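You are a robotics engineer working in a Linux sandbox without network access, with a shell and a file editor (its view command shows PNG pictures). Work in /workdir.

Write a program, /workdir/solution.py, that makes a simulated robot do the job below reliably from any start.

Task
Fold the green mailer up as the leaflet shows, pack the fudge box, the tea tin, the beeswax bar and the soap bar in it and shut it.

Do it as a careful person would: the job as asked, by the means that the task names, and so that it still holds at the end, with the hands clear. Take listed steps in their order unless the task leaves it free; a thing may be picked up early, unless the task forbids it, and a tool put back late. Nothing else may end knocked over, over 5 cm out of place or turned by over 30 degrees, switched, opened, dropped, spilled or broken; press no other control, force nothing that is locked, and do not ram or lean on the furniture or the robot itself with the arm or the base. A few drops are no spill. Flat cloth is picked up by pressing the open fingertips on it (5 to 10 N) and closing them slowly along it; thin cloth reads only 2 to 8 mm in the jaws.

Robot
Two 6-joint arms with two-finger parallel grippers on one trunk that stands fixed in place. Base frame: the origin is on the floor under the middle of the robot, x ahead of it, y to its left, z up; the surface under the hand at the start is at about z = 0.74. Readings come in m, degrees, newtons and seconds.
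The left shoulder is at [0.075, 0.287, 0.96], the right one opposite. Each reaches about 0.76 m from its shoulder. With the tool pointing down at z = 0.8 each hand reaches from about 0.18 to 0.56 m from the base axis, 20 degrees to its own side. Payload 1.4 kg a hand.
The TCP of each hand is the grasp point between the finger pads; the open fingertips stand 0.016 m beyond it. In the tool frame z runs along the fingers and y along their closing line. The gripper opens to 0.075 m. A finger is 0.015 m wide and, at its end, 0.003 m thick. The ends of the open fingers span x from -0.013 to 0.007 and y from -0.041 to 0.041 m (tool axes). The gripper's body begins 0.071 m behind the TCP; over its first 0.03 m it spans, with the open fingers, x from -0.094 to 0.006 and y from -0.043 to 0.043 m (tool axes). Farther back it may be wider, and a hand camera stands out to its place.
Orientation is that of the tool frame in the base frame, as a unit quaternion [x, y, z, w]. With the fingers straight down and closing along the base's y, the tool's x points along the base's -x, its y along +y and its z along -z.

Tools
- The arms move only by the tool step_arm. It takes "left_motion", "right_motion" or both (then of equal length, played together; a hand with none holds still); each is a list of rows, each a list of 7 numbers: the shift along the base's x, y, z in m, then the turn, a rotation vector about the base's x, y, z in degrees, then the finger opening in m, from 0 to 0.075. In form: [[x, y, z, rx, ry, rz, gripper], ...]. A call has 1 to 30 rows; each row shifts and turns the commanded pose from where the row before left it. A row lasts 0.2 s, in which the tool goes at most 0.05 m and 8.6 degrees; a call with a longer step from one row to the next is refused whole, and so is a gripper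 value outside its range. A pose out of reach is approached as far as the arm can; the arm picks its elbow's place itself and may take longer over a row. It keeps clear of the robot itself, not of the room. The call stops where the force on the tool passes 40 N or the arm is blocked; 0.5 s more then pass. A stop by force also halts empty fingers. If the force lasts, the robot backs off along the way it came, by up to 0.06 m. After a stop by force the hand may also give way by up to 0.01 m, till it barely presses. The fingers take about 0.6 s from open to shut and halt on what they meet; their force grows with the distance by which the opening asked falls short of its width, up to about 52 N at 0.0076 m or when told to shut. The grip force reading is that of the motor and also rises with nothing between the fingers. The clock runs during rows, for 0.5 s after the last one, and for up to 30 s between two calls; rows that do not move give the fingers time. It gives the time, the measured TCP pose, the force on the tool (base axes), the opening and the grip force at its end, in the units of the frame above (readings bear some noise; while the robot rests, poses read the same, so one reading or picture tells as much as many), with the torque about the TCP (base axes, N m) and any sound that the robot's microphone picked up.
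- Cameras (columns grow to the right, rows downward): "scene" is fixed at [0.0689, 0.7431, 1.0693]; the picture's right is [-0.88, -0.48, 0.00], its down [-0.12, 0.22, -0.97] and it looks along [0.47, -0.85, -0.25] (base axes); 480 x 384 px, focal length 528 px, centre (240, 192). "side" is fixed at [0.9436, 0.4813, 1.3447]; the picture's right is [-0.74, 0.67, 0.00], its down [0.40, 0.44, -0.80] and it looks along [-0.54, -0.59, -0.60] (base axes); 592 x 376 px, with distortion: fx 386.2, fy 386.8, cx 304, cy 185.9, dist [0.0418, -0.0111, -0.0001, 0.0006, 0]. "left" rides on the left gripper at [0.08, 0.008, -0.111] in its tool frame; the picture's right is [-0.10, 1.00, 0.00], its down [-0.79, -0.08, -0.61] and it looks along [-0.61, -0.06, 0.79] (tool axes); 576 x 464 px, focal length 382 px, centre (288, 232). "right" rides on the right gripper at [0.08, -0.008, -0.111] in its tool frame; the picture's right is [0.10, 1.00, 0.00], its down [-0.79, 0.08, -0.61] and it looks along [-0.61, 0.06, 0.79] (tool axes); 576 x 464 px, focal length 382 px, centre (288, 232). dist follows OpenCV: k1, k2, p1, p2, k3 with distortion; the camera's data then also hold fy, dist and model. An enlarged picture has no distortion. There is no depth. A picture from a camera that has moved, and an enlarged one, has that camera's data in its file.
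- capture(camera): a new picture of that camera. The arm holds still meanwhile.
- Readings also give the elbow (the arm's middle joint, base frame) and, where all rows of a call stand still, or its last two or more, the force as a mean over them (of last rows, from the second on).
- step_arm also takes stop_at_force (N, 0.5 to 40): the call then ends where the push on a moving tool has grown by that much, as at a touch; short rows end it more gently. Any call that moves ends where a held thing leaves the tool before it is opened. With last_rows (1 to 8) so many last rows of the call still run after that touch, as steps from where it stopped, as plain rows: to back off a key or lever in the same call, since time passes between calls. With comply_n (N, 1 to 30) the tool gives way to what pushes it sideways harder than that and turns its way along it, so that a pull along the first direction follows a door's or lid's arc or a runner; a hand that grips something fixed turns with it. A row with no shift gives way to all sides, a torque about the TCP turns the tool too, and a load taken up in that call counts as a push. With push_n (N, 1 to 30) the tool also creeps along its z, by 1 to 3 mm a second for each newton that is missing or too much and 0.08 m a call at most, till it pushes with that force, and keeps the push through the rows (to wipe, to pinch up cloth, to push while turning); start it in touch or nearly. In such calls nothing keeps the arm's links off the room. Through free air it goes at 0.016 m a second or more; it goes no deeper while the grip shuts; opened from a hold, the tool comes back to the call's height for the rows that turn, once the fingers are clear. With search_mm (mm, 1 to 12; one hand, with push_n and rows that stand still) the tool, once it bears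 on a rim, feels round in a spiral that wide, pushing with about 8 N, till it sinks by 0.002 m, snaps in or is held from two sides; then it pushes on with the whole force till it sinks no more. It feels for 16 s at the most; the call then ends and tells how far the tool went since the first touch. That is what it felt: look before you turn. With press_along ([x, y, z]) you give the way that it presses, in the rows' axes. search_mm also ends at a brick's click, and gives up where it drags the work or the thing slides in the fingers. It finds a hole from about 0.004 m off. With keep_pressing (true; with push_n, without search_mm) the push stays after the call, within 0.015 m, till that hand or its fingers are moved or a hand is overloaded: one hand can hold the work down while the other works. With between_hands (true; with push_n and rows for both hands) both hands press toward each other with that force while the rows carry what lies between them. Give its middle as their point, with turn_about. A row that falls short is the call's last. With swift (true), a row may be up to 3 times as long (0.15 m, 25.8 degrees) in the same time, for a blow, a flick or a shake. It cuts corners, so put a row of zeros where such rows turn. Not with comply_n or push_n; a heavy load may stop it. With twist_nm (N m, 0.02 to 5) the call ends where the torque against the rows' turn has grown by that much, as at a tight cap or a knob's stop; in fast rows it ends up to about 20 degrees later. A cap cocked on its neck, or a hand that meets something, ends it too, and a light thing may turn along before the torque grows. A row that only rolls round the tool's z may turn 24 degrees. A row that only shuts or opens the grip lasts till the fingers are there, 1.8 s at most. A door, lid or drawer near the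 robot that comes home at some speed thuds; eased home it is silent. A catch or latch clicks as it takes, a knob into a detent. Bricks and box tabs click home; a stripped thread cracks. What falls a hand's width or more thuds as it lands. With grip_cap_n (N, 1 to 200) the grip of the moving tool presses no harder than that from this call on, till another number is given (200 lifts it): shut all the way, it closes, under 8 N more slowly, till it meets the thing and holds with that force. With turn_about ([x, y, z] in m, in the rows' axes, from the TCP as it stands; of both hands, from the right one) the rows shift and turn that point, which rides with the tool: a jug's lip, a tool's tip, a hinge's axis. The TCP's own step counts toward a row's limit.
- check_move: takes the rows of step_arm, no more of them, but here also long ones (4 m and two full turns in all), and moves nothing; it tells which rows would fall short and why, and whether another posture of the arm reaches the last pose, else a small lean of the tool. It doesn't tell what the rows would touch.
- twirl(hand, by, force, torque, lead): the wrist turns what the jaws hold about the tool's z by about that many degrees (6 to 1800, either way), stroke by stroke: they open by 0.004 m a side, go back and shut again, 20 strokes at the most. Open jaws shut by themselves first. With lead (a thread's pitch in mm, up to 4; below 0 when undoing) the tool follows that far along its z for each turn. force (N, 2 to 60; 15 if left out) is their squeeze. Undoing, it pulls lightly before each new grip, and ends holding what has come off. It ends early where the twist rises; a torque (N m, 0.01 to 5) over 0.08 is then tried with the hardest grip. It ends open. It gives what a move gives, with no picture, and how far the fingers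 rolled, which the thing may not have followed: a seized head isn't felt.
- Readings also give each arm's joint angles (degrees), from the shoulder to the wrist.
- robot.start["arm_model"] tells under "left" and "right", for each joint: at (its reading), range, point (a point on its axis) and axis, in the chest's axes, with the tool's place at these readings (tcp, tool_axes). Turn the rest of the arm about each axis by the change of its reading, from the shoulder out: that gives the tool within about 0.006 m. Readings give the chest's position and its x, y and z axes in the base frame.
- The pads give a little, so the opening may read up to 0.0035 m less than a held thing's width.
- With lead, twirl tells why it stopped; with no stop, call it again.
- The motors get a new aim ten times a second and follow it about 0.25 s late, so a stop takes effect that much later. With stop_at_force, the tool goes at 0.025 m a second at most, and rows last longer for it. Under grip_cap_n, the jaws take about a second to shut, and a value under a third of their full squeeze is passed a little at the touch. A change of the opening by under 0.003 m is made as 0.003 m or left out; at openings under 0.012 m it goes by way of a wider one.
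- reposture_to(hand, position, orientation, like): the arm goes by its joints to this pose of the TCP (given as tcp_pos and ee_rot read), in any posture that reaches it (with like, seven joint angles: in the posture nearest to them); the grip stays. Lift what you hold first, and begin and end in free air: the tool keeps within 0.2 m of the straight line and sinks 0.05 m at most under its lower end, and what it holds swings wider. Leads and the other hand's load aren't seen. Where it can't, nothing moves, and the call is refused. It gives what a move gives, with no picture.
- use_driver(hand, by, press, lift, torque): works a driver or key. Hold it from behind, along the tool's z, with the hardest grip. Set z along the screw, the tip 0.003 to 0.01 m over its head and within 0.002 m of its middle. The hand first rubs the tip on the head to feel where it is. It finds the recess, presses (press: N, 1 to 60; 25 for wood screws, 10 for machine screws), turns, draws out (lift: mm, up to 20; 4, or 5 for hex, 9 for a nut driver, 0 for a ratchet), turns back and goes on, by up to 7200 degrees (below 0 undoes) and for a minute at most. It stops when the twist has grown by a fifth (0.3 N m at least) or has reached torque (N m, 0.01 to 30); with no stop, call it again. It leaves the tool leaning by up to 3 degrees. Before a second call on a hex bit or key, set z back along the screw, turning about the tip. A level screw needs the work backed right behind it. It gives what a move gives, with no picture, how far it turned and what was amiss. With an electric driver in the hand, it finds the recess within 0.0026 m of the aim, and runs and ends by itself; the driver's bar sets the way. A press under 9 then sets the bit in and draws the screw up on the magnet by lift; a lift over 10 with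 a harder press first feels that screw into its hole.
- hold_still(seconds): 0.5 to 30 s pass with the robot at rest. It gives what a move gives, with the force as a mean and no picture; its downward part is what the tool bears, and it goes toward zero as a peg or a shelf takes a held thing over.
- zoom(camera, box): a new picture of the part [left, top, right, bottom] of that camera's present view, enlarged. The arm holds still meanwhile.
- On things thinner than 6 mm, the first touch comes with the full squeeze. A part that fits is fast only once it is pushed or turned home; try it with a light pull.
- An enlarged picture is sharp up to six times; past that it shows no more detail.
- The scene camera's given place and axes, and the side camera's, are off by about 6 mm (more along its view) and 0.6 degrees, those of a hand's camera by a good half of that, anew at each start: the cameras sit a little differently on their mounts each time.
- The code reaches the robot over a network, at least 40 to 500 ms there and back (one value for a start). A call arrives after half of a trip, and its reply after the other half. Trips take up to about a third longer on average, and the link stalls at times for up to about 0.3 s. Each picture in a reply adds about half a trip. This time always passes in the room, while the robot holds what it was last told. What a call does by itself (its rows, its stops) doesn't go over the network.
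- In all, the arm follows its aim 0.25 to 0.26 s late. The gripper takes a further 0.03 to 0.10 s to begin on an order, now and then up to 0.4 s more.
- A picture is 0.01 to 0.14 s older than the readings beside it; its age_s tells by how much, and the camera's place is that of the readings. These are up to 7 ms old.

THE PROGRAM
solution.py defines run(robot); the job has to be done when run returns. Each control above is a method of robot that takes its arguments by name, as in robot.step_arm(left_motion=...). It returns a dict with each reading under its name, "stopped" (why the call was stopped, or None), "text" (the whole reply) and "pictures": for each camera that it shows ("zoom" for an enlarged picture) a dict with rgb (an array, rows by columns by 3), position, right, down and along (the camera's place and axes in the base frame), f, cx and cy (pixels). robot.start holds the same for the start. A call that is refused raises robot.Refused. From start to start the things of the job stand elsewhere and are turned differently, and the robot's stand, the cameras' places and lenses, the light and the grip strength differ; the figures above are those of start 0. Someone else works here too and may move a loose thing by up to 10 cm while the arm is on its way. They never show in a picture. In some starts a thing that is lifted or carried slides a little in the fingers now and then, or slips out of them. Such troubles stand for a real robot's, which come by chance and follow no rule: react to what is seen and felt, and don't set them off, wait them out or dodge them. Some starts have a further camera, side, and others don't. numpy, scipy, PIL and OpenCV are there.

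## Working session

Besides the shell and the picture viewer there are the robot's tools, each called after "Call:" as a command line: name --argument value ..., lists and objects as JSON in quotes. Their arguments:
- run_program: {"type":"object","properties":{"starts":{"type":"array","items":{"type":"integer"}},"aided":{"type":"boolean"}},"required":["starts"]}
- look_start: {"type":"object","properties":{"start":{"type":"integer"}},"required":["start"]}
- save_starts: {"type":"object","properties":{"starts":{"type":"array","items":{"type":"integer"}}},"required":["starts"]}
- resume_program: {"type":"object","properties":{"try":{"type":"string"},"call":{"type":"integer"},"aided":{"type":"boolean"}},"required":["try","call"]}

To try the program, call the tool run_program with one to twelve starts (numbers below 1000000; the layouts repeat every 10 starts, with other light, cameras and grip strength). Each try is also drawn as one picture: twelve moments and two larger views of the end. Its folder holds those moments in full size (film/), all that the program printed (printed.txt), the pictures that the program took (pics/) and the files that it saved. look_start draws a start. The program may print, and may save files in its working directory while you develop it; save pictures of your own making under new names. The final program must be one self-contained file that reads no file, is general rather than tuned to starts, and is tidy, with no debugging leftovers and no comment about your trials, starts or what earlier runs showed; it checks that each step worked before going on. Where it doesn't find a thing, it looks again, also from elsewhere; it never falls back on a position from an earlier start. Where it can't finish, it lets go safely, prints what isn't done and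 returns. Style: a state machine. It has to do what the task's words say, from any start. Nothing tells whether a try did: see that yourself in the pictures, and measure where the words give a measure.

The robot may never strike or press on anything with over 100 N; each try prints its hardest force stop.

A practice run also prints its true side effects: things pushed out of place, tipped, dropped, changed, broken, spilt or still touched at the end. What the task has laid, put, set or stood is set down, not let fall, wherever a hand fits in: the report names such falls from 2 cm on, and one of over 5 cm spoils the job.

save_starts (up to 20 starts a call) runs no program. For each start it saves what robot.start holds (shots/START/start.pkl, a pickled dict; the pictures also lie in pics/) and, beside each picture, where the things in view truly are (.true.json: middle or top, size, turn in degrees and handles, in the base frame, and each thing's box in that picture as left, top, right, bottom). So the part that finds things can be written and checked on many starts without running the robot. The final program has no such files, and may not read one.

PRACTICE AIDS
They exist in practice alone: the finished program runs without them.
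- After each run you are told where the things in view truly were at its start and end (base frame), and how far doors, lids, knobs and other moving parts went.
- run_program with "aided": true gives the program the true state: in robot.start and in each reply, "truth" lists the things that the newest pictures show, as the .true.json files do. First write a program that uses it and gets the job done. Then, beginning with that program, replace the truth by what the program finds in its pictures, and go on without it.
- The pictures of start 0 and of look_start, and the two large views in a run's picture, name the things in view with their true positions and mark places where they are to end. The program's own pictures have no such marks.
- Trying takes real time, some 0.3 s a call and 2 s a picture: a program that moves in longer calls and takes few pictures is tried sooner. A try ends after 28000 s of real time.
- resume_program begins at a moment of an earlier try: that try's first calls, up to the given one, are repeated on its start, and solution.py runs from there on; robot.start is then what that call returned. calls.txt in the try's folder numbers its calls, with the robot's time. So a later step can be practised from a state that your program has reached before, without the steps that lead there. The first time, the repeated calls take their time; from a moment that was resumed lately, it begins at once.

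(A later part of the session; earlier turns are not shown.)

```bash
cd /workdir/dev; cat g_place.py h_fold.py
```

```text
# ---------------------------------------------------------------- shoving the blank into place
# Points of the table's plane are complex numbers here, and so are turns.

CENTROID, GYRATION = 0.0666j, 0.18
# Places on the blank's right half where a finger can push (mm), and the way each edge faces (degrees).
PUSH_SPOTS = [(35, -129.5, -90), (85, -129.5, -90), (135, -125, -87), (166.5, -98, 0), (210, -62.5, -87), (238.5, 0, 0),
              (210, 62.5, 87), (166.5, 98, 0), (143, 174, -29), (150.3, 210, 0), (130, 241.2, 70.5), (92, 283, 0),
              (15, 315.8, 90), (55, 315.8, 90)]


def flat(point):
    return point[..., 0] + 1j * point[..., 1]


def upright(point, height):
    return vec(point.real, point.imag, height)


class Shover:
    """Plans pushes on the flat blank's edges. Each push turns the blank about a fixed centre."""

    def __init__(self, rig):
        self.rig = rig
        rows = []
        for x, y, facing in PUSH_SPOTS + [(-x, y, 180 - facing) for x, y, facing in PUSH_SPOTS]:
            spot, inward = (x + 1j * y) * MM, -np.exp(1j * np.radians(facing))
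            for slant in (-12, 0, 12):
                force = inward * np.exp(1j * np.radians(slant))
                rate = ((spot - CENTROID).conjugate() * force).imag / GYRATION ** 2 + 1e-6
                pivot = CENTROID + 1j * force / rate
                for length in (0.014, 0.02, 0.03, 0.045, 0.07, 0.1, 0.14):
                    rows.append((spot, inward, pivot, np.sign(rate) * length / abs(spot - pivot)))
        self.spot, self.inward, self.pivot, angle = np.array(rows).T
        self.angle = angle.real
        self.hull = flat(cv2.convexHull(np.float32(PATTERN.edge))[:, 0])

    def after(self, place, facing, share, pushes=slice(None)):
        """Where the blank lies, and how it is turned, after a share of the pushes."""
        spin = np.exp(1j * self.angle[pushes] * share)
        return place + facing * self.pivot[pushes] * (1 - spin), facing * spin

    def plan(self, frame, target, obstacles):
        """The first of the few pushes that bring the blank nearest to the target."""
        place, facing = np.array([flat(frame.origin)]), np.array([flat(frame.axes[:, 0])])
        extent = (place + facing * self.hull).real
        near, far = min(extent.min() - 0.003, 0.16), max(extent.max() + 0.003, target.origin[0] + 0.335)
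        shoulders = np.array([flat(arm.points[0]) for arm in self.rig.arms.values()])
        first, best = None, (np.inf, None)
        for depth in range(5):
            allowed = np.abs(self.angle) < 0.7
            for share in (0, 0.5, 1):
                places, facings = self.after(place[:, None], facing[:, None], share)
                finger = places + facings * self.spot
                reach = np.abs(finger[..., None] - shoulders).min(-1)
                extent = (places[..., None] + facings[..., None] * self.hull).real
                allowed = allowed & (finger.real > target.origin[0] - 0.04) & (reach < 0.53) & (extent.min(-1) > near)
                allowed &= (extent.max(-1) < far) & (places.real > min(target.origin[0] - 0.02, frame.origin[0] - 0.003))
            cost = (np.abs(places - flat(target.origin)) + 0.25 * np.abs(np.angle(facings / flat(target.axes[:, 0]))))
            for obstacle in obstacles:
                local = (obstacle - places) / facings
                cost += 0.1 * np.clip(1 - PATTERN.distance(np.stack([local.real, local.imag], -1)) / 0.06, 0, 1)
            cost = np.where(allowed, cost, np.inf).ravel()
            order = np.argsort(cost)[:min(3000, allowed.sum())]
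            cells = np.c_[places.real.ravel()[order] / 0.012, places.imag.ravel()[order] / 0.012, np.angle(facings.ravel()[order]) / 0.08]
            order = order[np.sort(np.unique(cells.round(), axis=0, return_index=True)[1])[:60]]
            if not len(order):
                break
            first = order if first is None else first[order // len(self.angle)]
            place, facing = places.ravel()[order], facings.ravel()[order]
            best = min(best, (cost[order[0]] + 0.008 * depth, first[0]))
        if best[1] is None:
            raise Trouble("no edge of the blank can be reached")
        return best[1]

    def shove(self, frame, push):
        """Carry out a push; returns the arm and where the blank should now lie."""
        rig, poses = self.rig, [self.after(flat(frame.origin), flat(frame.axes[:, 0]), share, push) for share in np.linspace(0, 1, 5)]
        place, facing = poses[2]
        middle = upright(place + facing * self.spot[push], TABLE)
        arm = min(rig.arms.values(), key=lambda arm: np.linalg.norm(arm.points[0] - middle))
        along = 1j * self.inward[push]
        along *= np.sign((facing * along / flat(middle - arm.points[0])).real)

        def finger(pose, back, height):
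            point = upright(pose[0] + pose[1] * (self.spot[push] - back * self.inward[push]), TABLE + height)
            return arm.outreach(Frame(point, aim(np.angle(pose[1] * along, deg=True))))

        rig.move({arm: [Stop(finger(poses[0], 0.014, 0.08), SHUT), Stop(finger(poses[0], 0.014, 0.012))]}, 0.2)
        rig.settle(arm, within=0.002)
        rig.move({arm: [Stop(finger(poses[0], 0.014, 0), force=-2 * Z)]
                  + [Stop(finger(pose, -0.001, 0), force=-2 * Z) for pose in poses]
                  + [Stop(finger(poses[-1], -0.001, 0), force=-2 * Z), Stop(finger(poses[-1], 0.012, 0.01))]}, 0.06, rest=0)
        rig.move({arm: Stop(finger(poses[-1], 0.012, 0.08))}, 0.2, rest=0)
        return arm, Frame(upright(poses[-1][0], TABLE), turn(Z, np.angle(poses[-1][1], deg=True)))


# ---------------------------------------------------------------- folding
# Poses are given in mm and degrees for the right hand, and are mirrored for the left one.

def posed(mailer, arm, x, y, z, heading, lean, bank):
    """A fingertip frame in the mailer's frame; heading 0 is toward the lid."""
    s = -arm.side
    return mailer.frame @ Frame(vec(s * x, y, z) * MM, aim(90 + s * heading, lean, s * bank))


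def by_finger(frame, side, gap):
    """The frame that puts the finger on tool side `side` where `frame` is."""
    return frame @ Frame((0, -side * gap / 2, 0))


def pinching(mailer, name, angle, along, out, lean, grip, moment=0.0, down=0.0):
    """A pinch on a flap that stands at `angle`; it turns the flap with `moment` and presses its crease down."""
    flap = mailer.flap(name, angle)
    frame, axis = flap @ Frame((along * MM, out * MM, 0), turn(X, -90) @ aim(180, lean)), np.cross(*flap.axes.T[1:])
    lever = flap.origin - frame.origin
    return Stop(frame, grip, -down * Z, moment * axis + np.cross(lever - axis * (lever @ axis), -down * Z))


def raised(stop, height):
    return Stop(stop.frame.shifted(height * Z), stop.grip)


def withdrawn(stop, length):
    return Stop(stop.frame @ Frame((0, 0, -length)), stop.grip)


def loaded(frame, grip, force, moments):
    """A stop that exerts `force`, and the least torque with which each of the flaps' creases gets its moment."""
    axes = np.array([np.cross(*flap.axes.T[1:]) for flap, _ in moments])
    missing = [moment - axis @ np.cross(frame.origin - flap.origin, force) for axis, (flap, moment) in zip(axes, moments)]
    return Stop(frame, grip, force, np.linalg.lstsq(axes, missing, rcond=None)[0])


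# How an ear is pinched to overfold its wall: the place on it, the tool's slant, the ear's angle by the wall's.
EAR_GRIPS = {"front": ((37, 25), 39, ([52, 75, 95, 120, 145, 162], [30, 10, -2, -13, -26, -42])),
             "back": ((41, 39), 31, ([25, 50, 70, 92, 120, 152], [69, 62, 30, -7, -14, -17]))}


def ear_pinch(mailer, arm, wall, grip, moment=0.0, down=0.0):
    (up, out), slant, bends = EAR_GRIPS[wall]
    name, side = f"{arm.name} {wall} ear", mailer.flap(wall)
    angle = np.degrees(np.arctan2(side.axes[2, 1], side.axes[2, 2]))
    bend = np.interp(angle, *bends)
    ear = mailer.flap(name, bend)
    frame = ear @ Frame((up * MM, out * MM, 0), turn(X, -90) @ turn(Y, slant) @ aim(0))
    inward = -unit(mailer.flap(wall, 0).axes[:, 1] * (X + Y))
    push = min(down * np.interp(angle, [110, 135], [0.2, 0]), moment / (up * MM)) * inward - down * Z
    stop = loaded(frame, grip, push, [(side, moment), (ear, np.sign(bend) * resistance("ear", abs(bend)) * (down > 0))])
    stop.mailer = mailer.bent({name: bend})
    return stop


class Folder:
    """The hands' work on the mailer, and what is known of its state."""

    def __init__(self, rig, mailer):
        self.rig, self.mailer = rig, mailer

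    def lookout(self, arm):
        return Stop(Frame((0.33, arm.side * 0.27, 0.975), aim(-arm.side * 70, 14)), OPEN)

    def observe(self, doubts=(), cameras=SIDE, rocking=False):
        rig = self.rig
        views = [rig.look(rig.arms[name]) if name in SIDE else rig.watch(name, self.mailer.corners()) for name in cameras]
        self.mailer, share = refit(views, self.mailer, doubts, rocking)
        return share

    def survey(self, doubts=(), rocking=False):
        self.rig.travel({arm: self.lookout(arm) for arm in self.rig.arms.values()}, rest=3)
        return self.observe(doubts, rocking=rocking)

    def hold(self, arm, x, y, heading, lean, bank, force=20, over=0.07):
        """Press the mailer on the table with the shut fingertips."""
        frame = posed(self.mailer.rocked(0), arm, x, y, 3, heading, lean, bank) @ Frame((-0.006 * np.sign(lean), 0, 0))
        spot = Stop(frame, SHUT)
        self.rig.move({arm: [raised(spot, over), raised(spot, 0.01)]}, 0.2)
        self.rig.settle(arm, within=0.003)
        self.rig.move({arm: [Stop(frame, SHUT, -3 * Z), Stop(frame, SHUT, -force * Z)]}, 0.08)

    def let_go(self, arm, height=0.07):
        spot = Stop(arm.goal)
        self.rig.move({arm: [spot, raised(spot, 0.01), raised(spot, height)]}, 0.15, rest=0)

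    def lift_front(self):
        """Hold the back wall and swing the floor up by the front edge: that leaves the edge and the lid in the air."""
        rig, arm, mailer = self.rig, self.rig.right, self.mailer.rocked(0)
        hinge, outward, bias = mailer.frame @ vec(0.062, BACK_Y, 0), -mailer.frame.axes[:, 1], np.zeros(3)

        def edge(angle, off=0.0, inward=0.0, lift=0.0, down=0.0):
            flap = mailer.rocked(angle).bent({"front": 0.4 * min(angle, 15)}).flap("front")
            point = flap @ vec(0.062, WALL + off, -CARD / 2)
            radial = unit(point - hinge)
            axes = mailer.flap("front", 0).axes @ turn(X, min(1.2 * angle, 14) - 3.5) @ aim(180)
            force = -inward * radial + lift * np.cross(radial, mailer.frame.axes[:, 0]) - down * Z
            return Stop(by_finger(Frame(point + bias, axes), -1, OPEN), OPEN, force)

        self.hold(rig.left, 50, 109, 90, 35, 0)
        rig.move({arm: [raised(edge(0, 0.007), height) for height in (0.07, 0.02, 0.008)]}, 0.2, rest=3)
        rig.settle(arm, within=0.002)
        rig.move({arm: edge(0, 0.006, down=2)}, 0.03)
        bias = (arm.tip.origin - arm.goal.origin) * Z
        rig.move({arm: [edge(0, -0.002, down=1.5), edge(0, 0, 5, down=2), edge(0, 0, 5, down=15), edge(0, 0, 8, down=15)]}, 0.06)
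        rig.move({arm: [edge(angle, 0, 8, 2.4 * min(1, angle / 14)) for angle in (0, 5, 10, 15, 20, 25, 30, 36)]}, 0.1)
        rig.move({arm: [edge(30, 0, 8, 1.2), edge(25, 0, 8, 1.2), edge(19, 0, 5), edge(18), edge(18, 0.012)]}, 0.08)
        self.mailer = mailer.rocked(10).bent({"back": 10})

    def fold_front(self, lift=62, most=130):
        rig, arm = self.rig, self.rig.right
        mailer = self.mailer.rocked(0)

        def pinch(angle, out, grip, moment=0.0, down=0.0):
            return pinching(mailer, "front", angle, 65, out, 33, grip, moment, down)

        def lifted(tilt, angle=45, most=0):
            state, moment = mailer.rocked(tilt), resistance("front", angle, 62)
            force = state.frame.axes @ vec(0, 3 * (not most), (resistance("back", tilt, most) - moment) / (2 * BACK_Y))
            return loaded(pinching(state, "front", angle, 65, 30, 33, SHUT).frame, SHUT, force, [(state.flap("front"), moment)])

        def beside(height):
            axes = pinch(70, 0, OPEN).frame.axes
            return Stop(by_finger(Frame(mailer.frame @ vec(0.065, FRONT_Y - WALL - 0.011, height), axes), 1, OPEN), OPEN)

        rig.move({arm: beside(0.06)}, 0.15, rest=2)
        self.observe((), ("right", "scene"), rocking=True)
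        mailer = self.mailer.rocked(0)
        rig.move({arm: [beside(0.04), beside(0.012)]}, 0.1)
        rig.settle(arm, within=0.002)
        rig.move({arm: [pinch(62, 30, 0.06), pinch(62, 30, 0.025)]}, 0.08)
        rig.move({arm: pinch(62, 30, SHUT, 0.35, 5)}, 0.08, rest=3)
        rig.move({arm: [lifted(20, 55), lifted(35, 48), lifted(48), lifted(lift)]}, 0.1, rest=2)
        rig.move({arm: [lifted(45, most=lift), lifted(springback(lift), most=lift)]}, 0.1)
        self.let_go(rig.left)
        rig.move({rig.left: self.lookout(rig.left)}, 0.25)
        rig.move({arm: [lifted(12, 52, lift), pinch(62, 30, SHUT, 0.35, 5)]}, 0.1)
        rig.move({arm: [pinch(angle, 30, SHUT, min(0.8, angle / 120), min(16, angle / 6)) for angle in np.linspace(70, most, 6)]}, 0.1, rest=2)
        rest = most - 46
        rig.move({arm: [pinch(rest + 25, 30, SHUT, 0.45, 12), pinch(rest + 10, 30, SHUT, 0.2, 7), pinch(rest, 30, SHUT, 0, 2)]}, 0.1)
        rig.move({arm: pinch(rest, 30, 0.04)}, 0.1, rest=3)
        rig.move({arm: [pinch(rest, 90, 0.04), raised(pinch(rest, 90, 0.04), 0.06)]}, 0.15, rest=0)
        self.mailer = mailer.bent({"front": rest, "back": springback(lift) - 7})

    def take_front_ears(self):
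        rig, mailer, spots = self.rig, self.mailer, {}
        for arm in rig.arms.values():
            frame, ear = ear_pinch(mailer, arm, "front", OPEN).frame, mailer.flap(arm.name + " front ear")
            spots[arm] = Stop(frame.shifted(ear.axes[:, 2] * (ear.axes[:, 2] @ (ear.origin - frame.origin))), 0.05)
        rig.travel({arm: raised(withdrawn(spot, 0.05), 0.03) for arm, spot in spots.items()})
        rig.move({arm: withdrawn(spot, 0.045) for arm, spot in spots.items()}, 0.2, rest=2)
        rig.settle(*spots, within=0.003)
        rig.move(spots, 0.08)
        rig.move({arm: ear_pinch(mailer, arm, "front", SHUT) for arm in spots}, 0.05, rest=4)

    def take_back_ears(self):
        """Squeeze the two ears by their edges so that they bend up, then pinch them."""
        rig, mailer, arms, gap = self.rig, self.mailer, self.rig.arms.values(), 0.06

        def scoop(arm, bend, off=0.0, force=0.0):
            name, pinch = arm.name + " back ear", ear_pinch(mailer, arm, "back", gap)
            inward, ear = pinch.mailer.flap(name).axes[:, 2], mailer.flap(name, bend)
            edge = ear @ vec(0.044, 0.061 + off, -CARD / 2)
            stop = Stop(Frame(edge + gap / 2 * inward, pinch.frame.axes) @ Frame((0, 0, 0.01)), gap, -force * mailer.flap(name, 0).axes[:, 1])
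            stop.mailer = mailer.bent({name: bend})
            return stop

        rig.travel({arm: Stop(scoop(arm, 0, 0.02).frame.shifted(vec(-0.04, 0, 0.05)), gap) for arm in arms})
        rig.move({arm: raised(scoop(arm, 0, 0.01), 0.012) for arm in arms}, 0.1, rest=2)
        rig.settle(*arms, within=0.002)
        rig.move({arm: [scoop(arm, 0, 0.008), scoop(arm, 0, 0, 1), scoop(arm, 0, 0, 3)] for arm in arms}, 0.06)
        for bends in ((10, 20, 30), (40, 50, 60)):
            rig.move({arm: [scoop(arm, bend, 0, 3) for bend in bends] for arm in arms}, 0.08)
        rig.move({arm: ear_pinch(mailer, arm, "back", 0.016) for arm in arms}, 0.04, rest=3)
        rig.move({arm: ear_pinch(mailer, arm, "back", SHUT) for arm in arms}, 0.05, rest=4)

    def overfold(self, wall, start, most=156):
        """With both ears pinched: fold a wall nearly flat, so that it springs back to upright."""
        rig, mailer, arms = self.rig, self.mailer.rocked(0), self.rig.arms.values()
        before, rest = mailer.angles[wall] / 0.565 + 8, 88

        def pinch(arm, angle, before, rock=0, firm=1.0):
            down = 0 if rock else np.interp(angle, [23, 60, 90, 120, 162], [2, 5, 10, 14, 15]) * firm
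            state = mailer.rocked(rock).bent({wall: angle})
            return ear_pinch(state, arm, wall, SHUT, resistance(wall, angle, before) / 2, down)

        for way in (*start, [(0, 105), (0, 120)], [(0, 135), (0, 145)], [(0, most)]):
            rig.move({arm: [pinch(arm, angle, before, rock) for rock, angle in way] for arm in arms}, 0.1, rest=2)
        rig.move({arm: [pinch(arm, angle, 164) for angle in (148, 135, 120, 105)] + [pinch(arm, rest, 164, firm=0.3)] for arm in arms}, 0.1, rest=2)
        self.mailer = mailer.bent({wall: rest})
        self.drop_ears()

    def drop_ears(self):
        spots = {arm: Stop(arm.goal, 0.03) for arm in self.rig.arms.values()}
        self.rig.move(spots, 0.05, rest=3)
        self.rig.move({arm: [withdrawn(spot, 0.045), raised(withdrawn(spot, 0.05), 0.04)] for arm, spot in spots.items()}, 0.1, rest=0)

    def raise_front(self):
        self.take_front_ears()
        self.overfold("front", [[(max(-self.mailer.tilt, 0) / 2, 75), (0, 82), (0, 92)]])

    def raise_back(self):
        self.take_back_ears()
        self.overfold("back", [[(0, 35), (0, 50)], [(0, 60), (0, 70)], [(0, 81), (0, 92)]])

    def fold_front_ear(self, arm, most=160):
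        rig, mailer, name = self.rig, self.mailer.rocked(0), arm.name + " front ear"

        def pinch(angle, height, grip, moment=0.0):
            flap = mailer.flap(name, angle)
            frame = flap @ Frame((height * MM, 0.04, 0), turn(X, -90) @ turn(Y, 82) @ aim(180))
            return Stop(frame, grip, torque=moment * np.cross(*flap.axes.T[1:]))

        now, rest = mailer.angles[name], springback(most)
        rig.move({arm: [raised(pinch(now, 85, 0.04), 0.05), pinch(now, 85, 0.04)]}, 0.2)
        rig.settle(arm, within=0.003)
        rig.move({arm: pinch(now, 28, 0.04)}, 0.08)
        rig.move({arm: pinch(now, 28, SHUT)}, rest=3)
        way = [pinch(angle, 28, SHUT, resistance("ear", angle, most * back))
               for back, angles in enumerate((np.linspace(now, most, 9), np.linspace(most, rest, 5))) for angle in angles]
        rig.move({arm: way}, 0.2)
        rig.move({arm: pinch(rest, 28, 0.03)}, rest=2)
        rig.move({arm: [pinch(rest, 85, 0.03), raised(pinch(rest, 85, 0.03), 0.05)]}, 0.15, rest=0)
        self.mailer = mailer.bent({name: rest})

    def curled(self, arm, outer, top):
        return self.mailer.rocked(0).bent({arm.name + " outer": outer, arm.name + " top": top, arm.name + " inner": top})

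    def lift_side(self, arm, most=24):
        """Curl a side flap off the table by its edge, with the pad of one finger."""
        rig, bias = self.rig, np.zeros(3)
        table = self.mailer.rocked(0).flap(arm.name + " outer", 0).axes

        def edge(angle, off=0.0, force=0.0, lift=0.0, down=0.0):
            mailer = self.curled(arm, angle, angle)
            point = mailer.flap(arm.name + " inner") @ vec(0, INNER + off, -CARD / 2)
            axes = table @ turn(X, 0.3 * angle - 3.5) @ aim(0)
            push = -force * mailer.flap(arm.name + " outer").axes[:, 1] + (lift - down) * Z
            return Stop(by_finger(Frame(point + bias, axes), 1, OPEN), OPEN, push)

        rig.move({arm: [raised(edge(0, 0.007), height) for height in (0.09, 0.02, 0.008)]}, 0.2, rest=3)
        rig.settle(arm, within=0.002)
        rig.move({arm: edge(0, 0.006, down=2)}, 0.03)
        bias = (arm.tip.origin - arm.goal.origin) * Z
        rig.move({arm: [edge(0, -0.002, down=1.5), edge(0, 0, 4, down=2), edge(0, 0, 4, down=15), edge(0, 0, 5, down=15)]}, 0.06)
        rig.move({arm: [edge(angle, 0, 5, 0.5) for angle in np.linspace(0, most, 9)]}, 0.1)
        rest = springback(most)
        rig.move({arm: [edge(angle, 0, force) for angle, force in ((most - 5, 4), (rest + 4, 3), (rest, 0))] + [edge(rest, 0.015)]}, 0.08)
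        self.mailer = self.curled(arm, rest, rest)

    def roll_way(self, arm):
        table = self.mailer.rocked(0).flap(arm.name + " outer", 0)

        def rolling(outer, top, reach, height=None, gap=0.0, bank=45.0, off=0.0, firm=1.0):
            """One fingertip `reach` along the inner wall, the other `height` up the outer wall or else in the air."""
            mailer = self.curled(arm, outer, top)
            wall, flap = mailer.flap(arm.name + " outer"), mailer.flap(arm.name + " inner")
            upper = flap @ vec(0, reach * MM, -CARD / 2 - off * MM)
            force = firm * resistance("side", top) / ((reach + 3) * MM) * flap.axes[:, 2]
            axis = np.cross(*wall.axes.T[1:])
            if height is None:
                lower = upper + gap * MM * table.axes @ turn(X, -bank)[:, 1]
                support = 0 * force
            else:
                lower = wall @ vec(0, height * MM, -CARD / 2)
                moment = resistance("side", outer) - np.cross(upper - wall.origin, force) @ axis
                support = max(moment, 0) / 0.055 * wall.axes[:, 2]
                _, across, up = (lower - upper) @ table.axes
                bank = max(np.degrees(np.arctan2(-up, across)), 0)
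            frame = Frame((upper + lower) / 2, table.axes @ turn(X, -bank) @ aim(0, 22))
            stop = Stop(frame, np.linalg.norm(upper - lower), force + support, np.cross(upper - frame.origin, force) + np.cross(wall @ vec(0, 0.055, 0) - frame.origin, support))
            stop.mailer = mailer
            return stop

        now = self.mailer.angles[arm.name + " outer"], self.mailer.angles[arm.name + " top"]
        entry = [rolling(*now, 75, off=17, firm=0), rolling(*now, 44, off=11, firm=0)]
        way = [rolling(30, 15, 42, gap=12, off=3), rolling(40, 19, 38, gap=22, bank=46, off=3), rolling(50, 22, 35, gap=35, bank=48, off=3),
               rolling(64, 26, 35, gap=50, bank=50, off=3), rolling(76, 28, 40, gap=56, bank=52, off=2), rolling(88, 30, 42, 48, off=1),
               rolling(90, 40, 45, 46), rolling(90, 50, 45, 43), rolling(90, 60, 45, 38), rolling(90, 68, 45, 32),
               rolling(90, 75, 45, 26), rolling(90, 82, 45, 21), rolling(90, 90, 45, 19)]
        return entry, way

    def roll_side(self, arm):
        rig = self.rig
        entry, way = self.roll_way(arm)
        rig.move({arm: entry[0]}, 0.12)
        rig.settle(arm, within=0.002)
        rig.move({arm: entry[1]}, 0.06)
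        for stop in way:
            rig.move({arm: stop}, 0.08)
        rig.move({arm: Stop(way[-1].frame, SHUT)}, rest=4)
        rig.move({arm: Stop(way[-1].frame, 0.03)}, rest=3)
        rig.move({arm: raised(Stop(way[-1].frame, 0.03), 0.09)}, 0.1)
```

```bash
cd /workdir/dev; cat x_tmp.py z_dev.py zz_check.py zz_dry.py zzz_wrap.py e4.py e6.py; cat /tmp/c5.py | head -30
```

```text
class Job: pass
def park(arm): return Stop(Frame((0.3,arm.side*0.36,0.975),aim(0,5)),OPEN)
def snap(rig,M,name,cams=('scene','side'),pts=None):
    pts=np.array([(x,y,z) for x in (-.2,.2) for y in (-.13,.15) for z in (0,.13)]) if pts is None else np.array(pts)
    for n in cams:
        v=rig.look(rig.arms[n]) if n in SIDE else rig.watch(n,M@pts)
        cv2.imwrite(f's_{name}_{n}.png',v.rgb[...,::-1])
def at(M,x,y,z,hd,lean=0,bank=0,grip=None,f=(0,0,0)):
    return Stop(M@Frame((x*MM,y*MM,z*MM),aim(90+hd,lean,bank)),grip,M.axes@vec(*f))
def one(stop,side,gap):
    """Use the finger on tool-y side `side` as the reference point."""
    return Stop(stop.frame@Frame((0,-side*gap/2,0)),gap,stop.load[:3])
def fin(arm,M,side,gap): return ((M.inverse()@arm.tip)@vec(0,side*gap/2,0))*1000
def truthM(spy,off=(-0.0047,0.0034,-0.2)):
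    m,A=true_mailer(spy); return Frame((m['centre'][0]+off[0],m['centre'][1]+off[1],TABLE),turn(Z,m['yaw']+off[2]))
def survey_frames(arm,mailer):
    s=arm.side; out=[]
    for hd,lean,bank,h,dx,dy in [(-45,-10,0,.18,0,0),(-90,0,15,.12,-.04,.08),(-125,10,-15,.08,0,-.04),(-70,25,-10,.1,.05,0),(-10,15,20,.08,-.04,-.06),(30,0,-15,.1,.02,.08),(0,-15,0,.07,-.05,.1),(-60,0,-25,.07,.06,.1)]:
        A=aim(s*hd,lean,s*bank); d=A@vec(-0.36,0,0.93); c=vec(*(mailer.frame.origin[:2]+[dx,s*dy]),TABLE)
        off=A@arm.mount.origin; eye=c+d*(h+off[2])/d[2]; f=Frame(eye-off,A)
        for k in range(12):
            if arm.slack(f)>3 and f.origin[0]<0.56: out.append(f); break
            f=f.shifted(0.015*unit((vec(0.3,s*0.15,0)-f.origin)*[1,1,0]))
    return out
def tm(spy,job,old=None):
    """Mailer from truth, in the robot's own frame."""
    m,A=true_mailer(spy); o=job.off
    job.angles=getattr(job,'angles',{})|A
    return Mailer(Frame((m['centre'][0]+o[0],m['centre'][1]+o[1],TABLE),turn(Z,m['yaw']+o[2])),job.angles)
def resume(path,robot):
    job,spy=load(path,robot)
    if not hasattr(job,'off'):
        m,A=true_mailer(spy); f=job.mailer.frame; job.off=(f.origin[0]-m['centre'][0],f.origin[1]-m['centre'][1],f.yaw-m['yaw'])
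    rig=job.rig
    for a in rig.arms.values():
        if not hasattr(a,'load'): a.load=np.zeros(6)
    def go(ways,v=0.06,tag='',**k):
        rig.move(ways,v,**k); m=tm(spy,job)
        T(spy,str(tag)+' '+' ; '.join(state(a,m.frame)+f" F {-m.frame.axes.T@spy.last[a.name+'_ft_force']} P {m.frame.axes.T@a.push}" for a in ways)); return m
    return job,spy,rig,rig.left,rig.right,go
def lifter(m,name,s,r,th,b,hd,lean,gap,back=0,up=0,f=(0,0),down=0,off=0):
    base,F=m.flap(name,0),m.flap(name,th); A=base.axes@turn(X,-b); p=F@vec(s*MM,(r+back)*MM,-CARD/2)+up*MM*Z
    T_=A@aim(hd,lean); corner=T_[:,0]*0.006*np.sign(lean)
    return Stop(Frame(p-A[:,1]*gap/2-corner+off,T_),gap,F.axes@vec(0,-f[0],f[1])-down*Z)
def pinch(m,name,s,r,th,hd,lean,grip=None,f=(0,0,0)):
    return Stop(m.flap(name,th)@Frame((s*MM,r*MM,0),turn(X,-90)@aim(hd,lean)),grip,f)
def probe(spy,arm,frames):
    rows=[]; last=arm.sent
    for f in frames:
        st=(f@TIP.inverse()).minus(last@TIP.inverse()); last=f; rows.append([*map(float,st[:3]),*map(float,np.degrees(st[3:])),arm.grip])
    return spy.robot.check_move(**{arm.name+'_motion':rows})
def hand(m,name,s,r,th,b,hd,lean,gap,side=1,up=0,f=(0,0),down=0,off=0):
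    """side=1: outer finger's inner tip edge on the flap's outer face; 0: centred."""
    base,F=m.flap(name,0),m.flap(name,th); A=base.axes@turn(X,-b); T_=A@aim(hd,lean)
    p=F@vec(s*MM,r*MM,-side*CARD/2)+up*MM*Z
    return Stop(Frame(p-side*A[:,1]*gap/2-abs(side)*T_[:,0]*0.006*np.sign(lean)+off,T_),gap,F.axes@vec(0,-f[0],f[1])-down*Z)
def holder(arm,M,u,v,z,hd,lean,bank,push=0):
    A=aim(90+hd,lean,bank)
    return Stop(M@Frame(vec(u,v,z)*MM-A[:,0]*0.006*np.sign(lean),A),0,-push*Z)
def hold(rig,arm,M,u,v,hd,lean,bank,push=22,via=70):
    h=lambda z,p=0:holder(arm,M,u,v,z,hd,lean,bank,p)
    rig.move({arm:[h(via),h(12)]},0.2); rig.settle(arm,within=.003)
    rig.move({arm:[h(3,3),h(3,push)]},0.06)
def unhold(rig,arm,up=0.05):
    g=arm.goal; rig.move({arm:[Stop(g),Stop(g.shifted(.01*Z))]},0.08,rest=0); rig.move({arm:Stop(g.shifted(up*Z))},0.2,rest=0)
def fr_lift(rig,go,arm,m,name,s,r,hd,lean,Fr,angles,Ft,b=20,gap=.05,via=70,v=.06):
    off=np.zeros(3); m=m.bent({name:0})
    lf=lambda th,dr=0,**k:hand(m,name,s,r+dr,th,b,hd,lean,gap,off=off,**k)
    rig.move({arm:[lf(0,7,up=via),lf(0,7,up=20),lf(0,7,up=8)]},0.15); rig.settle(arm,within=.002)
    rig.move({arm:[lf(0,7,down=2)]},0.03); off=(arm.tip.origin-arm.goal.origin)*Z
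    rig.move({arm:[lf(0,-4,down=2),lf(0,-4,f=(3,0),down=3)]},0.04); off=off+arm.tip.origin-lf(0).frame.origin; P('off',off*1000)
    go({arm:[lf(0,f=(Fr,0),down=4)]},0.04)
    for part in angles: mm=go({arm:[lf(a,f=(Fr,Ft*min(1,a/12))) for a in part]},v)
    a=part[-1]
    return go({arm:[lf(a,f=(0,0)),lf(a,10)]},v)
def tipzoom(rig,arm,name,w=40):
    c=arm.true_mount(arm.error).inverse()@np.array([(0,s*arm.gap/2,0) for s in (1,-1)])
    low=np.argmin((arm.tip@np.array([(0,s*arm.gap/2,0) for s in (1,-1)]))[:,2])
    x,y=c[low,:2]/c[low,2]*382+[288,232]
    r=rig.robot.zoom(camera=arm.name,box=[int(x-w),int(y-w*.8),int(x+w),int(y+w*.8)])['pictures']['zoom']
    cv2.imwrite(f'z_{name}.png',r['rgb'][...,::-1])
def tilted(m,a,front=0):
    """The floor raised about the back crease, with the back wall flat."""
    return Mailer(m.frame@swing(vec(0,BACK_Y,CARD/2),X,-a),m.angles|{'back':a,'front':front})
def vlift(m,a,u,lean,b,yaw,gap,dr=0,up=0,f=(0,0),down=0,off=0):
    mm=tilted(m,a,min(a,15)*0.4); F=mm.flap('front'); p=F@vec(-u*MM,(63+dr)*MM,-CARD/2)+up*MM*Z
    rad=unit(p-m.frame@vec(u*MM,BACK_Y,0)); tan=np.cross(F.axes[:,0],rad)
    A=m.flap('front',0).axes@turn(Z,yaw)@turn(X,-b); T_=A@aim(0,lean)
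    return Stop(Frame(p-A[:,1]*gap/2-T_[:,0]*0.006*np.sign(lean)+off,T_),gap,-f[0]*rad+f[1]*tan-down*Z)

def lookout(arm): return Stop(Frame((0.33,arm.side*0.27,0.975),aim(-arm.side*70,14)),OPEN)
def see(job,spy,m,creases,cams=('left','right'),rock=False,name=None,place=(.01,.1)):
    rig=job.rig; vs=[rig.look(rig.arms[n]) if n in SIDE else rig.watch(n,m.corners()) for n in cams]; t0=time.process_time()
    cr={n:3 for n in PATTERN.names}|creases
    m,sh,inf=fit(vs,m,(place[0],place[0],.01 if rock else .0005,.1 if rock else .003,.1 if rock else .003,place[1]),cr,scales=COARSE)
    A=true_mailer(spy)[1]; job.mailer=m
    P('see',m.frame.origin*1000,f'{m.frame.yaw:.1f} tilt {np.degrees(np.arccos(m.frame.axes[2,2])):.1f}',np.round(sh,2).tolist(),' '.join(f"{k.replace('right ','R').replace('left ','L')}={v:.0f}"+(f"({A[k]:.0f})" if k in A else '') for k,v in m.angles.items() if abs(v)>2.5 or abs(A.get(k,0))>2.5),f'{time.process_time()-t0:.1f}s'); T(spy,'   true')
    if name:
        for v,n in zip(vs,cams): overlay(v,m,f'o_{name}_{n}')
    return m
def level(m):
    f=m.frame; c=f@vec(0,BACK_Y,0); A=turn(Z,f.yaw); return Mailer(Frame(vec(c[0],c[1],TABLE)-A@vec(0,BACK_Y,0),A),m.angles)
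def bend(m,name,s,r,th,hd,lean,grip,moment=0,down=0,via=None):
    """Pinch pose on a flap at angle th, exerting a moment about its crease and a push at the crease."""
    F=m.flap(name,th); G=F if via is None else m.bent({name:th}).flap(via)
    f=G@Frame((s*MM,r*MM,0),turn(X,-90)@aim(hd,lean)); ax=F.axes[:,0]; d=F.origin-f.origin; d=d-ax*(d@ax)
    return Stop(f,grip,-down*Z,moment*ax+np.cross(d,-down*Z))


# ---------------------------------------------------------------- development aids
import pickle, os, time, traceback
np.set_printoptions(precision=1, suppress=True, linewidth=200)
LOG = open('log.txt', 'w')
def P(*a): print(*[np.round(x, 2) if isinstance(x, float) else x for x in a], file=LOG, flush=True)
class Spy:
    def __init__(s, robot, n=0): s.robot, s.n, s.start, s.Refused, s.truth, s.last = robot, n, robot.start, robot.Refused, robot.start.get('truth'), robot.start
    def __getattr__(s, name):
        def call(**k):
            r = getattr(s.robot, name)(**k); s.n += 1; s.last = r
            if 'truth' in r: s.truth = r['truth']
            extra = [l for l in r['text'].split('\n') if not l.startswith(('left_', 'right_', 'time_s', 'chest', 'truth')) and 'joints allow' not in l]
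            if extra and name not in ('zoom', 'capture'): P('   [%d]' % s.n, ' | '.join(extra)[:400])
            return r
        return call
def true_mailer(spy):
    T = {t['name']: t for t in spy.truth}; m = T['green mailer']
    A = {}
    for n, t in T.items():
        if 'now' in t: A[n[13:].replace('lid wing', 'wing').replace('wall top', 'top').replace(' wall', '').replace(' flap', '')] = t['now']
    return m, A
def T(spy, tag=''):
    if spy.truth:
        m, A = true_mailer(spy); P('[%d]' % spy.n, tag, [round(c*1000) for c in m['centre']], m['yaw'], m['tilt'] or '', ' '.join(f"{k.replace('right ','R').replace('left ','L')}={v:.0f}" for k, v in A.items() if abs(v) > 1.5))
def overlay(view, mailer, name):
    im = view.rgb.copy(); im[view.hidden > 0] = im[view.hidden > 0] * 0.8 + 30
    for x, y in view.project(mailer.visible_edges(view.frame.origin)[0]):
        if abs(x) < 2000 and abs(y) < 2000: cv2.circle(im, (int(x), int(y)), 0, (255, 0, 255), -1)
    cv2.imwrite(name + '.png', im[..., ::-1])
def dump(job, spy, name):
    r = job.rig.robot; job.rig.robot = None
    pickle.dump((spy.n, flatten(job)), open(name + '.pkl', 'wb')); job.rig.robot = r
    P('checkpoint', name, 'call', spy.n)
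import io
class _Pk(pickle.Pickler):
    def persistent_id(s, o):
        if isinstance(o, type) and globals().get(o.__name__) is o and o.__module__ == Frame.__module__: return o.__name__
    def reducer_override(s, o):
        if type(o).__module__ == Frame.__module__ and globals().get(type(o).__name__) is type(o): return object.__new__, (type(o),), o.__dict__
        return NotImplemented
class _Un(pickle.Unpickler):
    def persistent_load(s, n): return globals()[n]
def flatten(o): b = io.BytesIO(); _Pk(b).dump(o); return b.getvalue()
def load(path, robot=None):
    import glob
    n, b = pickle.load(open(glob.glob('/workdir/runs/' + path + '.pkl')[0], 'rb')); job = _Un(io.BytesIO(b)).load()
    if robot is None: return job
    spy = job.rig.robot = Spy(robot, n); return job, spy
def state(arm, M=None):
    t, g = arm.tip, arm.goal
    if M is not None: t, g = M.inverse() @ t, M.inverse() @ g
    return f'{arm.name[0]} at {t.origin * 1000} miss {t.minus(g)[:3] * 1000} r{np.degrees(np.linalg.norm(t.minus(g)[3:])):.0f} g{arm.gap * 1000:.1f}'
VERB=[True]
_move=Rig.move
def _logged(rig, ways, *a, **k):
    _move(rig, ways, *a, **k); spy=rig.robot
    if VERB[0] and getattr(spy,'folder',None):
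        M=spy.folder.mailer.rocked(0).frame
        T(spy,' ; '.join(state(a,M)+(f" P {M.axes.T@a.push}" if a.load.any() else '') for a in ways))
Rig.move=_logged
_travel=Rig.travel
def _ltravel(rig,ways,*a,**k):
    _travel(rig,ways,*a,**k); spy=rig.robot
    if VERB[0] and getattr(spy,'folder',None): T(spy,'travel '+''.join(a.name[0] for a in ways))
Rig.travel=_ltravel
_refit=refit
def refit(views,mailer,*a,**k):
    t0=time.process_time(); m,sh=_refit(views,mailer,*a,**k); spy=SPY[0]
    A=true_mailer(spy)[1] if spy.truth else {}
    P('see',m.frame.origin*1000,f'{m.frame.yaw:.1f} tilt {np.degrees(np.arccos(m.frame.axes[2,2])):.1f} sh {sh:.2f}',' '.join(f"{k.replace('right ','R').replace('left ','L')}={v:.0f}"+(f"({A[k]:.0f})" if k in A else '') for k,v in m.angles.items() if abs(v)>2.5 or abs(A.get(k,0))>2.5),f'{time.process_time()-t0:.1f}s')
    for i,v in enumerate(views): overlay(v,m,f'o_{spy.n}_{i}')
    return m,sh
SPY=[None]
def begin(path,robot):
    job,spy,rig,L,R,go=resume(path,robot); SPY[0]=spy
    if not hasattr(job,'folder'): job.folder=Folder(rig,job.mailer)
    spy.folder=job.folder
    return job,spy,rig,L,R,job.folder
exec(open('/workdir/dev/lib.py').read()); exec(open('/workdir/dev/x_tmp.py').read())
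class Rb: pass
_r=Rb(); _r.start=pickle.load(open('/workdir/shots/0/start.pkl','rb')); rig=Rig(_r); L,R=rig.left,rig.right
def _box(lo,hi,d=.006):
    g=np.stack(np.meshgrid(*[np.linspace(a,b,max(2,int((b-a)/d)+1)) for a,b in zip(lo,hi)]),-1).reshape(-1,3)
    return g[(np.isclose(g,lo)|np.isclose(g,hi)).any(1)]
def _cyl(x,r,z0,z1): return np.array([(x+r*np.cos(a),r*np.sin(a),z) for a in np.linspace(0,6.28,20) for z in np.arange(z0,z1,.008)])
_parts={'rail':_box((-.096,-.05,-.106),(.008,.05,-.074)),'motor':_cyl(-.044,.028,-.16,-.106),
 'stalk':_box((-.016,-.004,-.131),(.075,.004,-.123)),'cam':_box((.072,-.024,-.149),(.108,.024,-.113))}
_zs=np.r_[0:.02:.002,.02:.09:.005]
import functools
@functools.lru_cache(None)
def fing(gap):
    back=np.interp(_zs,[0,.018,.046,.066,.088],[-.006,-.022,-.05,-.094,-.094]); th=np.interp(_zs,[0,.018,.046,.066,.088],[.0025,.006,.012,.022,.022])
    return np.array([(x,s*(gap/2+y),-z) for z,b,t in zip(_zs,back,th) for x in np.linspace(b,.006,int((.006-b)/.005)+2) for y in (0,t) for s in (1,-1)])
_g=np.stack(np.meshgrid(np.arange(-.25,.25,.002),np.arange(-.14,.32,.002)),-1).reshape(-1,2); _o=PATTERN.panel_at(_g)
_trees=[cKDTree(np.c_[_g[_o==k],np.full((_o==k).sum(),CARD/2)]) for k in range(len(PATTERN.names))]
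_caps=np.array([(-1,-3,-13,9,4,28,45),(23,3,73,42,-3,153,33),(-2,0,193,40,0,215,54),(74,-1,-6,57,-1,12,30),(-22,4,43,72,0,19,29),(3,1,-9,-5,4,15,33),(-82,-50,-85,-82,50,-85,17),(-12,-42,-85,-12,42,-85,19),(-48,0,-148,-48,0,-110,27),(85,0,-131,95,0,-131,22),(-45,10,-66,-2,2,-10,12),(-45,-10,-66,-2,-2,-10,12)])*MM
_capn=['fore','fore2','fore3','j5','l4','wrist','railend','rail','motor','cam','fing','fing']; _link=[0,0,0,1,1,2,3,3,3,3,3,3]; NH=6
def joints(arm,stop):
    if not hasattr(stop,'q'):
        reach=stop.frame.origin-arm.points[0]
        stop.q,miss=arm.posture(stop.frame)
        stop.slack=-50-1000*miss if miss>.0005 else np.degrees(min(np.abs(stop.q[:,None]-arm.range).min(),stop.q[2]-np.radians(50)))
    return stop.q
def caps(arm,q,gap=0):
    tip,pts,lines=arm.chain(q); wc=tip@vec(-.0439,0,-.1824)
    y=lines[3]; z=unit(pts[2]-pts[3]); z=unit(z-y*(z@y)); F=Frame(pts[3],np.c_[np.cross(y,z),y,z])
    z=unit(np.cross(lines[3],lines[4])); z*=np.sign(z@(pts[3]-wc)); W=Frame(wc,np.c_[np.cross(y,z),y,z])
    z=-tip.axes[:,2]; x=lines[4]; fr=[F,W,Frame(wc,np.c_[x,np.cross(z,x),z]),tip]
    out=np.array([fr[k]@c[:6].reshape(2,3) for k,c in zip(_link,_caps)]); out[-2]+=tip.axes[:,1]*gap/2; out[-1]-=tip.axes[:,1]*gap/2
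    return out
def segdist(p1,q1,p2,q2):
    d1,d2,r=q1-p1,q2-p2,p1-p2; a=(d1*d1).sum(-1)+1e-12; e=(d2*d2).sum(-1)+1e-12; f=(d2*r).sum(-1); c=(d1*r).sum(-1); b=(d1*d2).sum(-1)
    s=np.clip((b*f-c*e)/(a*e-b*b+1e-15),0,1); t=np.clip((b*s+f)/e,0,1); s=np.clip((b*t-c)/a,0,1)
    return np.linalg.norm(p1+d1*s[...,None]-p2-d2*t[...,None],axis=-1)
def cq(arm,stop):
    q=joints(arm,stop); return q+arm.jacobian(q)[1].T@stop.load/STIFFNESS
def apart(arm,stop,other):
    """(guard distance on commanded poses, true distance) in mm"""
    oa=L if arm is R else R; out=[]
    for f in (cq,joints):
        a,b=caps(arm,f(arm,stop),stop.grip or 0),caps(oa,f(oa,other),other.grip or 0); d=segdist(a[:,None,0],a[:,None,1],b[None,:,0],b[None,:,1])-_caps[:,6,None]-_caps[:,6]
        if f is cq: d[NH:,NH:]=9
        i,j=np.unravel_index(d.argmin(),d.shape); out.append((round(d.min()*1000),_capn[i]+'/'+_capn[j]))
    return min(out)
def cloud(stop,gap=None,skip=0.0):
    gap=stop.grip if stop.grip is not None else gap or 0; f=fing(round(gap,3)); f=f[f[:,2]<=-skip]
    return {k:stop.frame@v for k,v in ({'finger':f}|_parts).items()}
def check(arm,stop,m,other=None,skip=0.0,lim=15,tag='',quiet=False,ignore=()):
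    c=cloud(stop,skip=skip); near=[]; cp=caps(arm,joints(arm,stop))[:NH]
    axis=np.concatenate([np.linspace(a,b,6) for a,b in cp])
    allp=np.vstack([*c.values(),axis]); names=np.r_[np.repeat(list(c),[len(v) for v in c.values()]),np.repeat(_capn[:NH],6)]; rad=np.r_[np.zeros(len(allp)-6*NH),np.repeat(_caps[:NH,6],6)]
    for k,F in enumerate(m.panels()):
        if PATTERN.names[k] in ignore: continue
        loc=F.inverse()@allp; lo,hi=PATTERN.outlines[k].min(0),PATTERN.outlines[k].max(0)
        sel=np.nonzero((np.abs(loc[:,2])<rad+lim*MM+.003)&(loc[:,:2]>lo-lim*MM-rad[:,None]).all(1)&(loc[:,:2]<hi+lim*MM+rad[:,None]).all(1))[0]
        if len(sel):
            d=(_trees[k].query(loc[sel])[0]-rad[sel])*1000-1.5
            if d.min()<lim: near.append((round(d.min()),PATTERN.names[k],str(names[sel[d.argmin()]])))
    body=(np.hypot(np.maximum(allp[:,0]-.162,0),np.maximum(allp[:,2]-.85,0))-rad).min()*1000
    cc=caps(arm,cq(arm,stop),stop.grip or 0); ax=np.concatenate([np.linspace(a,b,6) for a,b in cc]); body=min(body,(np.hypot(np.maximum(ax[:,0]-.162,0),np.maximum(ax[:,2]-.85,0))-np.repeat(_caps[:,6],6)).min()*1000)
    table=(allp[:,2]-rad)[names!='finger'].min()*1000-740; sl=stop.slack
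    q=cq(arm,stop); sl=min(sl,np.degrees(min((q-arm.range[:,0]).min(),(arm.range[:,1]-q).min()))) 
    od=apart(arm,stop,other) if other is not None else (99,'')
    if not quiet: print(f'{str(tag):10s} slack {sl:5.0f} body {body:4.0f} table {table:4.0f} other {od[0]:4.0f} {od[1]}',*[f'{d}:{p}/{n}' for d,p,n in sorted(near)])
    return sl,body,table,od[0],sorted(near)
M0=Frame((.39,0,TABLE),turn(Z,-90))
def margin(arm,stop,m,other=None,skip=.02,ignore=(),slackw=1.5,otherm=15,lim=30):
    sl,body,table,od,near=check(arm,stop,m,other,skip=skip,lim=lim,quiet=True,ignore=ignore)
    return min([sl*slackw,body,table,od-otherm,lim]+[n[0] for n in near[:1]])
def opt(f,lo,hi,n=400,seed=0,x0=None):
    rng=np.random.default_rng(seed); lo,hi=np.array(lo,float),np.array(hi,float)
    pop=[(f(*x),tuple(x)) for x in list(rng.uniform(lo,hi,(n//3,len(lo))))+([np.array(x0,float)] if x0 is not None else [])]
    for k in range(n-n//3):
        pop.sort(reverse=True); x=np.clip(np.array(pop[int(rng.integers(4))][1])+rng.normal(0,1,len(lo))*(hi-lo)*.13*(1.15-k/(n-n//3)),lo,hi); pop.append((f(*x),tuple(x)))
    s,x=max(pop); return round(s,1),[int(round(v)) for v in x]
exec(open('/workdir/dev/zz_check.py').read())
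import sys
class Dry:
    """Offline stand-in for Rig: prints the margins of each move."""
    def __init__(s):
        s.arms={'left':L,'right':R}; s.left,s.right=L,R; s.at={a:Folder.lookout(None,a) for a in (L,R)}; s.sounds=[]; s.cards=True
        for a in (L,R): s.put(a,s.at[a])
    def other(s,a): return R if a is L else L
    def put(s,a,st):
        st=Stop(st.frame,a.grip if st.grip is None else st.grip,*st.load.reshape(2,3)); s.at[a]=st; q=joints(a,st); a.q=a.wanted=a.command=q; a.grip=a.gap=st.grip; return st
    def move(s,ways,speed=0,rest=0,depth=1,**k):
        ways={a:w if isinstance(w,list) else [w] for a,w in ways.items()}; fr=sys._getframe(depth)
        for a,w in ways.items():
            rows=[]
            for i,st in enumerate(w):
                last=s.at[a]; m=getattr(st,'mailer',None) or s.folder.mailer
                mid=Stop(last.frame.blend(st.frame,.5),last.grip if st.grip is None else st.grip,*((last.load+st.load)/2).reshape(2,3))
                r0=check(a,mid,m,s.at[s.other(a)],quiet=True,lim=0)
                r=check(a,s.put(a,st),m,s.at[s.other(a)],quiet=True,skip=.012,lim=10); rows.append((*np.minimum(r[:4],r0[:4]),r[4]))
            print(f'{fr.f_code.co_name}:{fr.f_lineno} {a.name[0]}',*[f'{n} {min(r[j] for r in rows):.0f}@{np.argmin([r[j] for r in rows])}' for j,n in enumerate(('slack','body','table','other')) if min(r[j] for r in rows)<(15,25,20,40)[j]],
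                  *([f'[{i}]'+','.join(f'{d}:{p}/{n}' for d,p,n in r[4][:3]) for i,r in enumerate(rows) if r[4]] if s.cards else []))
    def travel(s,stops,rest=0):
        for a,st in stops.items():
            g=a.grip if st.grip is None else st.grip; way=[]
            for q in np.linspace(a.wanted,joints(a,Stop(st.frame)),9)[1:]: way.append(Stop(a.chain(q)[0],g))
            s.move({a:way},depth=2)
    def settle(s,*a,**k): pass
    def grip(s,a,g,**k): a.grip=g
def dry(m):
    rig=Dry(); f=Folder(rig,m); rig.folder=f; f.observe=lambda *a,**k:1.0; return rig,f
_run=run
def run(robot):
    try: _run(robot)
    except Exception: P(" < ".join(l.strip()[19:] for l in traceback.format_exc().split("\n") if l.strip().startswith("File"))[-300:]); P(traceback.format_exc().split("\n")[-2][:200])
def run(robot):
    spy=Spy(robot); job=Job(); rig=job.rig=Rig(spy)
    rig.move({a:park(a) for a in rig.arms.values()},0.2)
    for a in rig.arms.values(): rig.resume(a)
    pts=lambda m:m.frame@np.c_[PATTERN.edge,0*PATTERN.owner]
    def find():
        vs=[rig.watch('scene')]
        m,score=search_blank(vs); m,sh,_=fit(vs,m,(.02,.02,1e-6,1e-6,1e-6,.2),scales=COARSE); T(spy,f'seen {m.frame.origin*1000} {m.frame.yaw:.1f} {score:.2f} {sh[0]:.2f}'); return m
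    sv=job.survey=Survey(rig)
    def survey(m,part):
        sv.begin(m)
        for n in rig.fixed: sv.add(n,rig.watch(n,pts(m)))
        m=sv.solve()
        for arm in rig.arms.values():
            for f in survey_frames(arm,m)[part]:
                rig.move({arm:Stop(f)},0.2,rest=2); rig.settle(arm,within=0.002)
                v=rig.look(arm); f0=v.frame; ok=sv.add(arm.name,v); e=(v.frame@arm.true_mount(arm.error).inverse()).minus(f0@arm.true_mount(arm.error).inverse())
                P('    ',ok,'pred err',e[:3]*1000,np.degrees(e[3:])); m=sv.solve()
            rig.move({arm:park(arm)},0.2)
        P(m.frame.origin*1000,m.frame.yaw); T(spy); return m
    m=survey(find(),slice(0,4))
    sh=Shover(rig); tg=Frame((0.39,-0.0,TABLE),turn(Z,-90))
    for k in range(8):
        e=m.frame.minus(tg)
        if np.linalg.norm(e[:2])<0.015 and abs(e[5])<0.06: break
        p=sh.plan(m.frame,tg,[0.4+0.282j,0.587+0.245j,0.293-0.324j]); arm,f=sh.shove(m.frame,p); P('pred',sh.spot[p],f.origin*1000,f.yaw)
        rig.move({arm:park(arm)},0.2); m=find()
    job.mailer=survey(m,slice(4,8))
    dump(job,spy,'cal')
def test(f,ck=lambda n:0):
    rig=f.rig; L,R=rig.left,rig.right
    f.drop_ears()
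    f.survey(('front','back'),rocking=True); ck('g')
    f.raise_back()
    f.survey(('front','back','lid','left front ear','right front ear','left back ear','right back ear')); ck('b')
def run(robot):
    job,spy,rig,L,R,f=begin('051*/g',robot); test(f,lambda n:dump(job,spy,n))
exec(open('/workdir/dev/zz_check.py').read())
m=Mailer(Frame((.39,0,TABLE),turn(Z,-90)),{'back':10})
def pin(m,wall,th,e,r,d,lam,hd,g=0,lid=0,name=None):
    name=name or f'right {wall} ear'
    mm=m.bent({wall:th,name:e,'lid':lid}); fl=mm.flap(name)
    return mm,Stop(fl@Frame((r*MM,d*MM,0),turn(X,-90)@turn(Y,lam)@aim(hd)),g,-10*Z)
for hd in (0,180):
  for lam in (25,35,45):
    out=[]
    for th in (10,35,60,90,120,145,162):
        best=max((margin(R,*pin(m,'front',th,e,42,20,lam,hd)[::-1],ignore=('right front ear','front')),-abs(e),e) for e in range(-50,61,10))
        out.append(f'{th}:e{best[2]} {best[0]:.0f}')
    print('front',hd,lam,*out,sep=' | ')
m=m.bent({'front':86})
for hd in (0,180):
  for lam in (0,15,30,45):
    out=[]
    for th in (15,35,60,90,120,145,162):
        best=max((margin(R,*pin(m,'back',th,e,22,12,lam,hd,name='right wing',lid=min(0,152-th))[::-1],ignore=('right wing','lid')),-abs(e),e) for e in range(-50,61,10))
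        out.append(f'{th}:w{best[2]} {best[0]:.0f}')
    print('wing',hd,lam,*out,sep=' | ')
```

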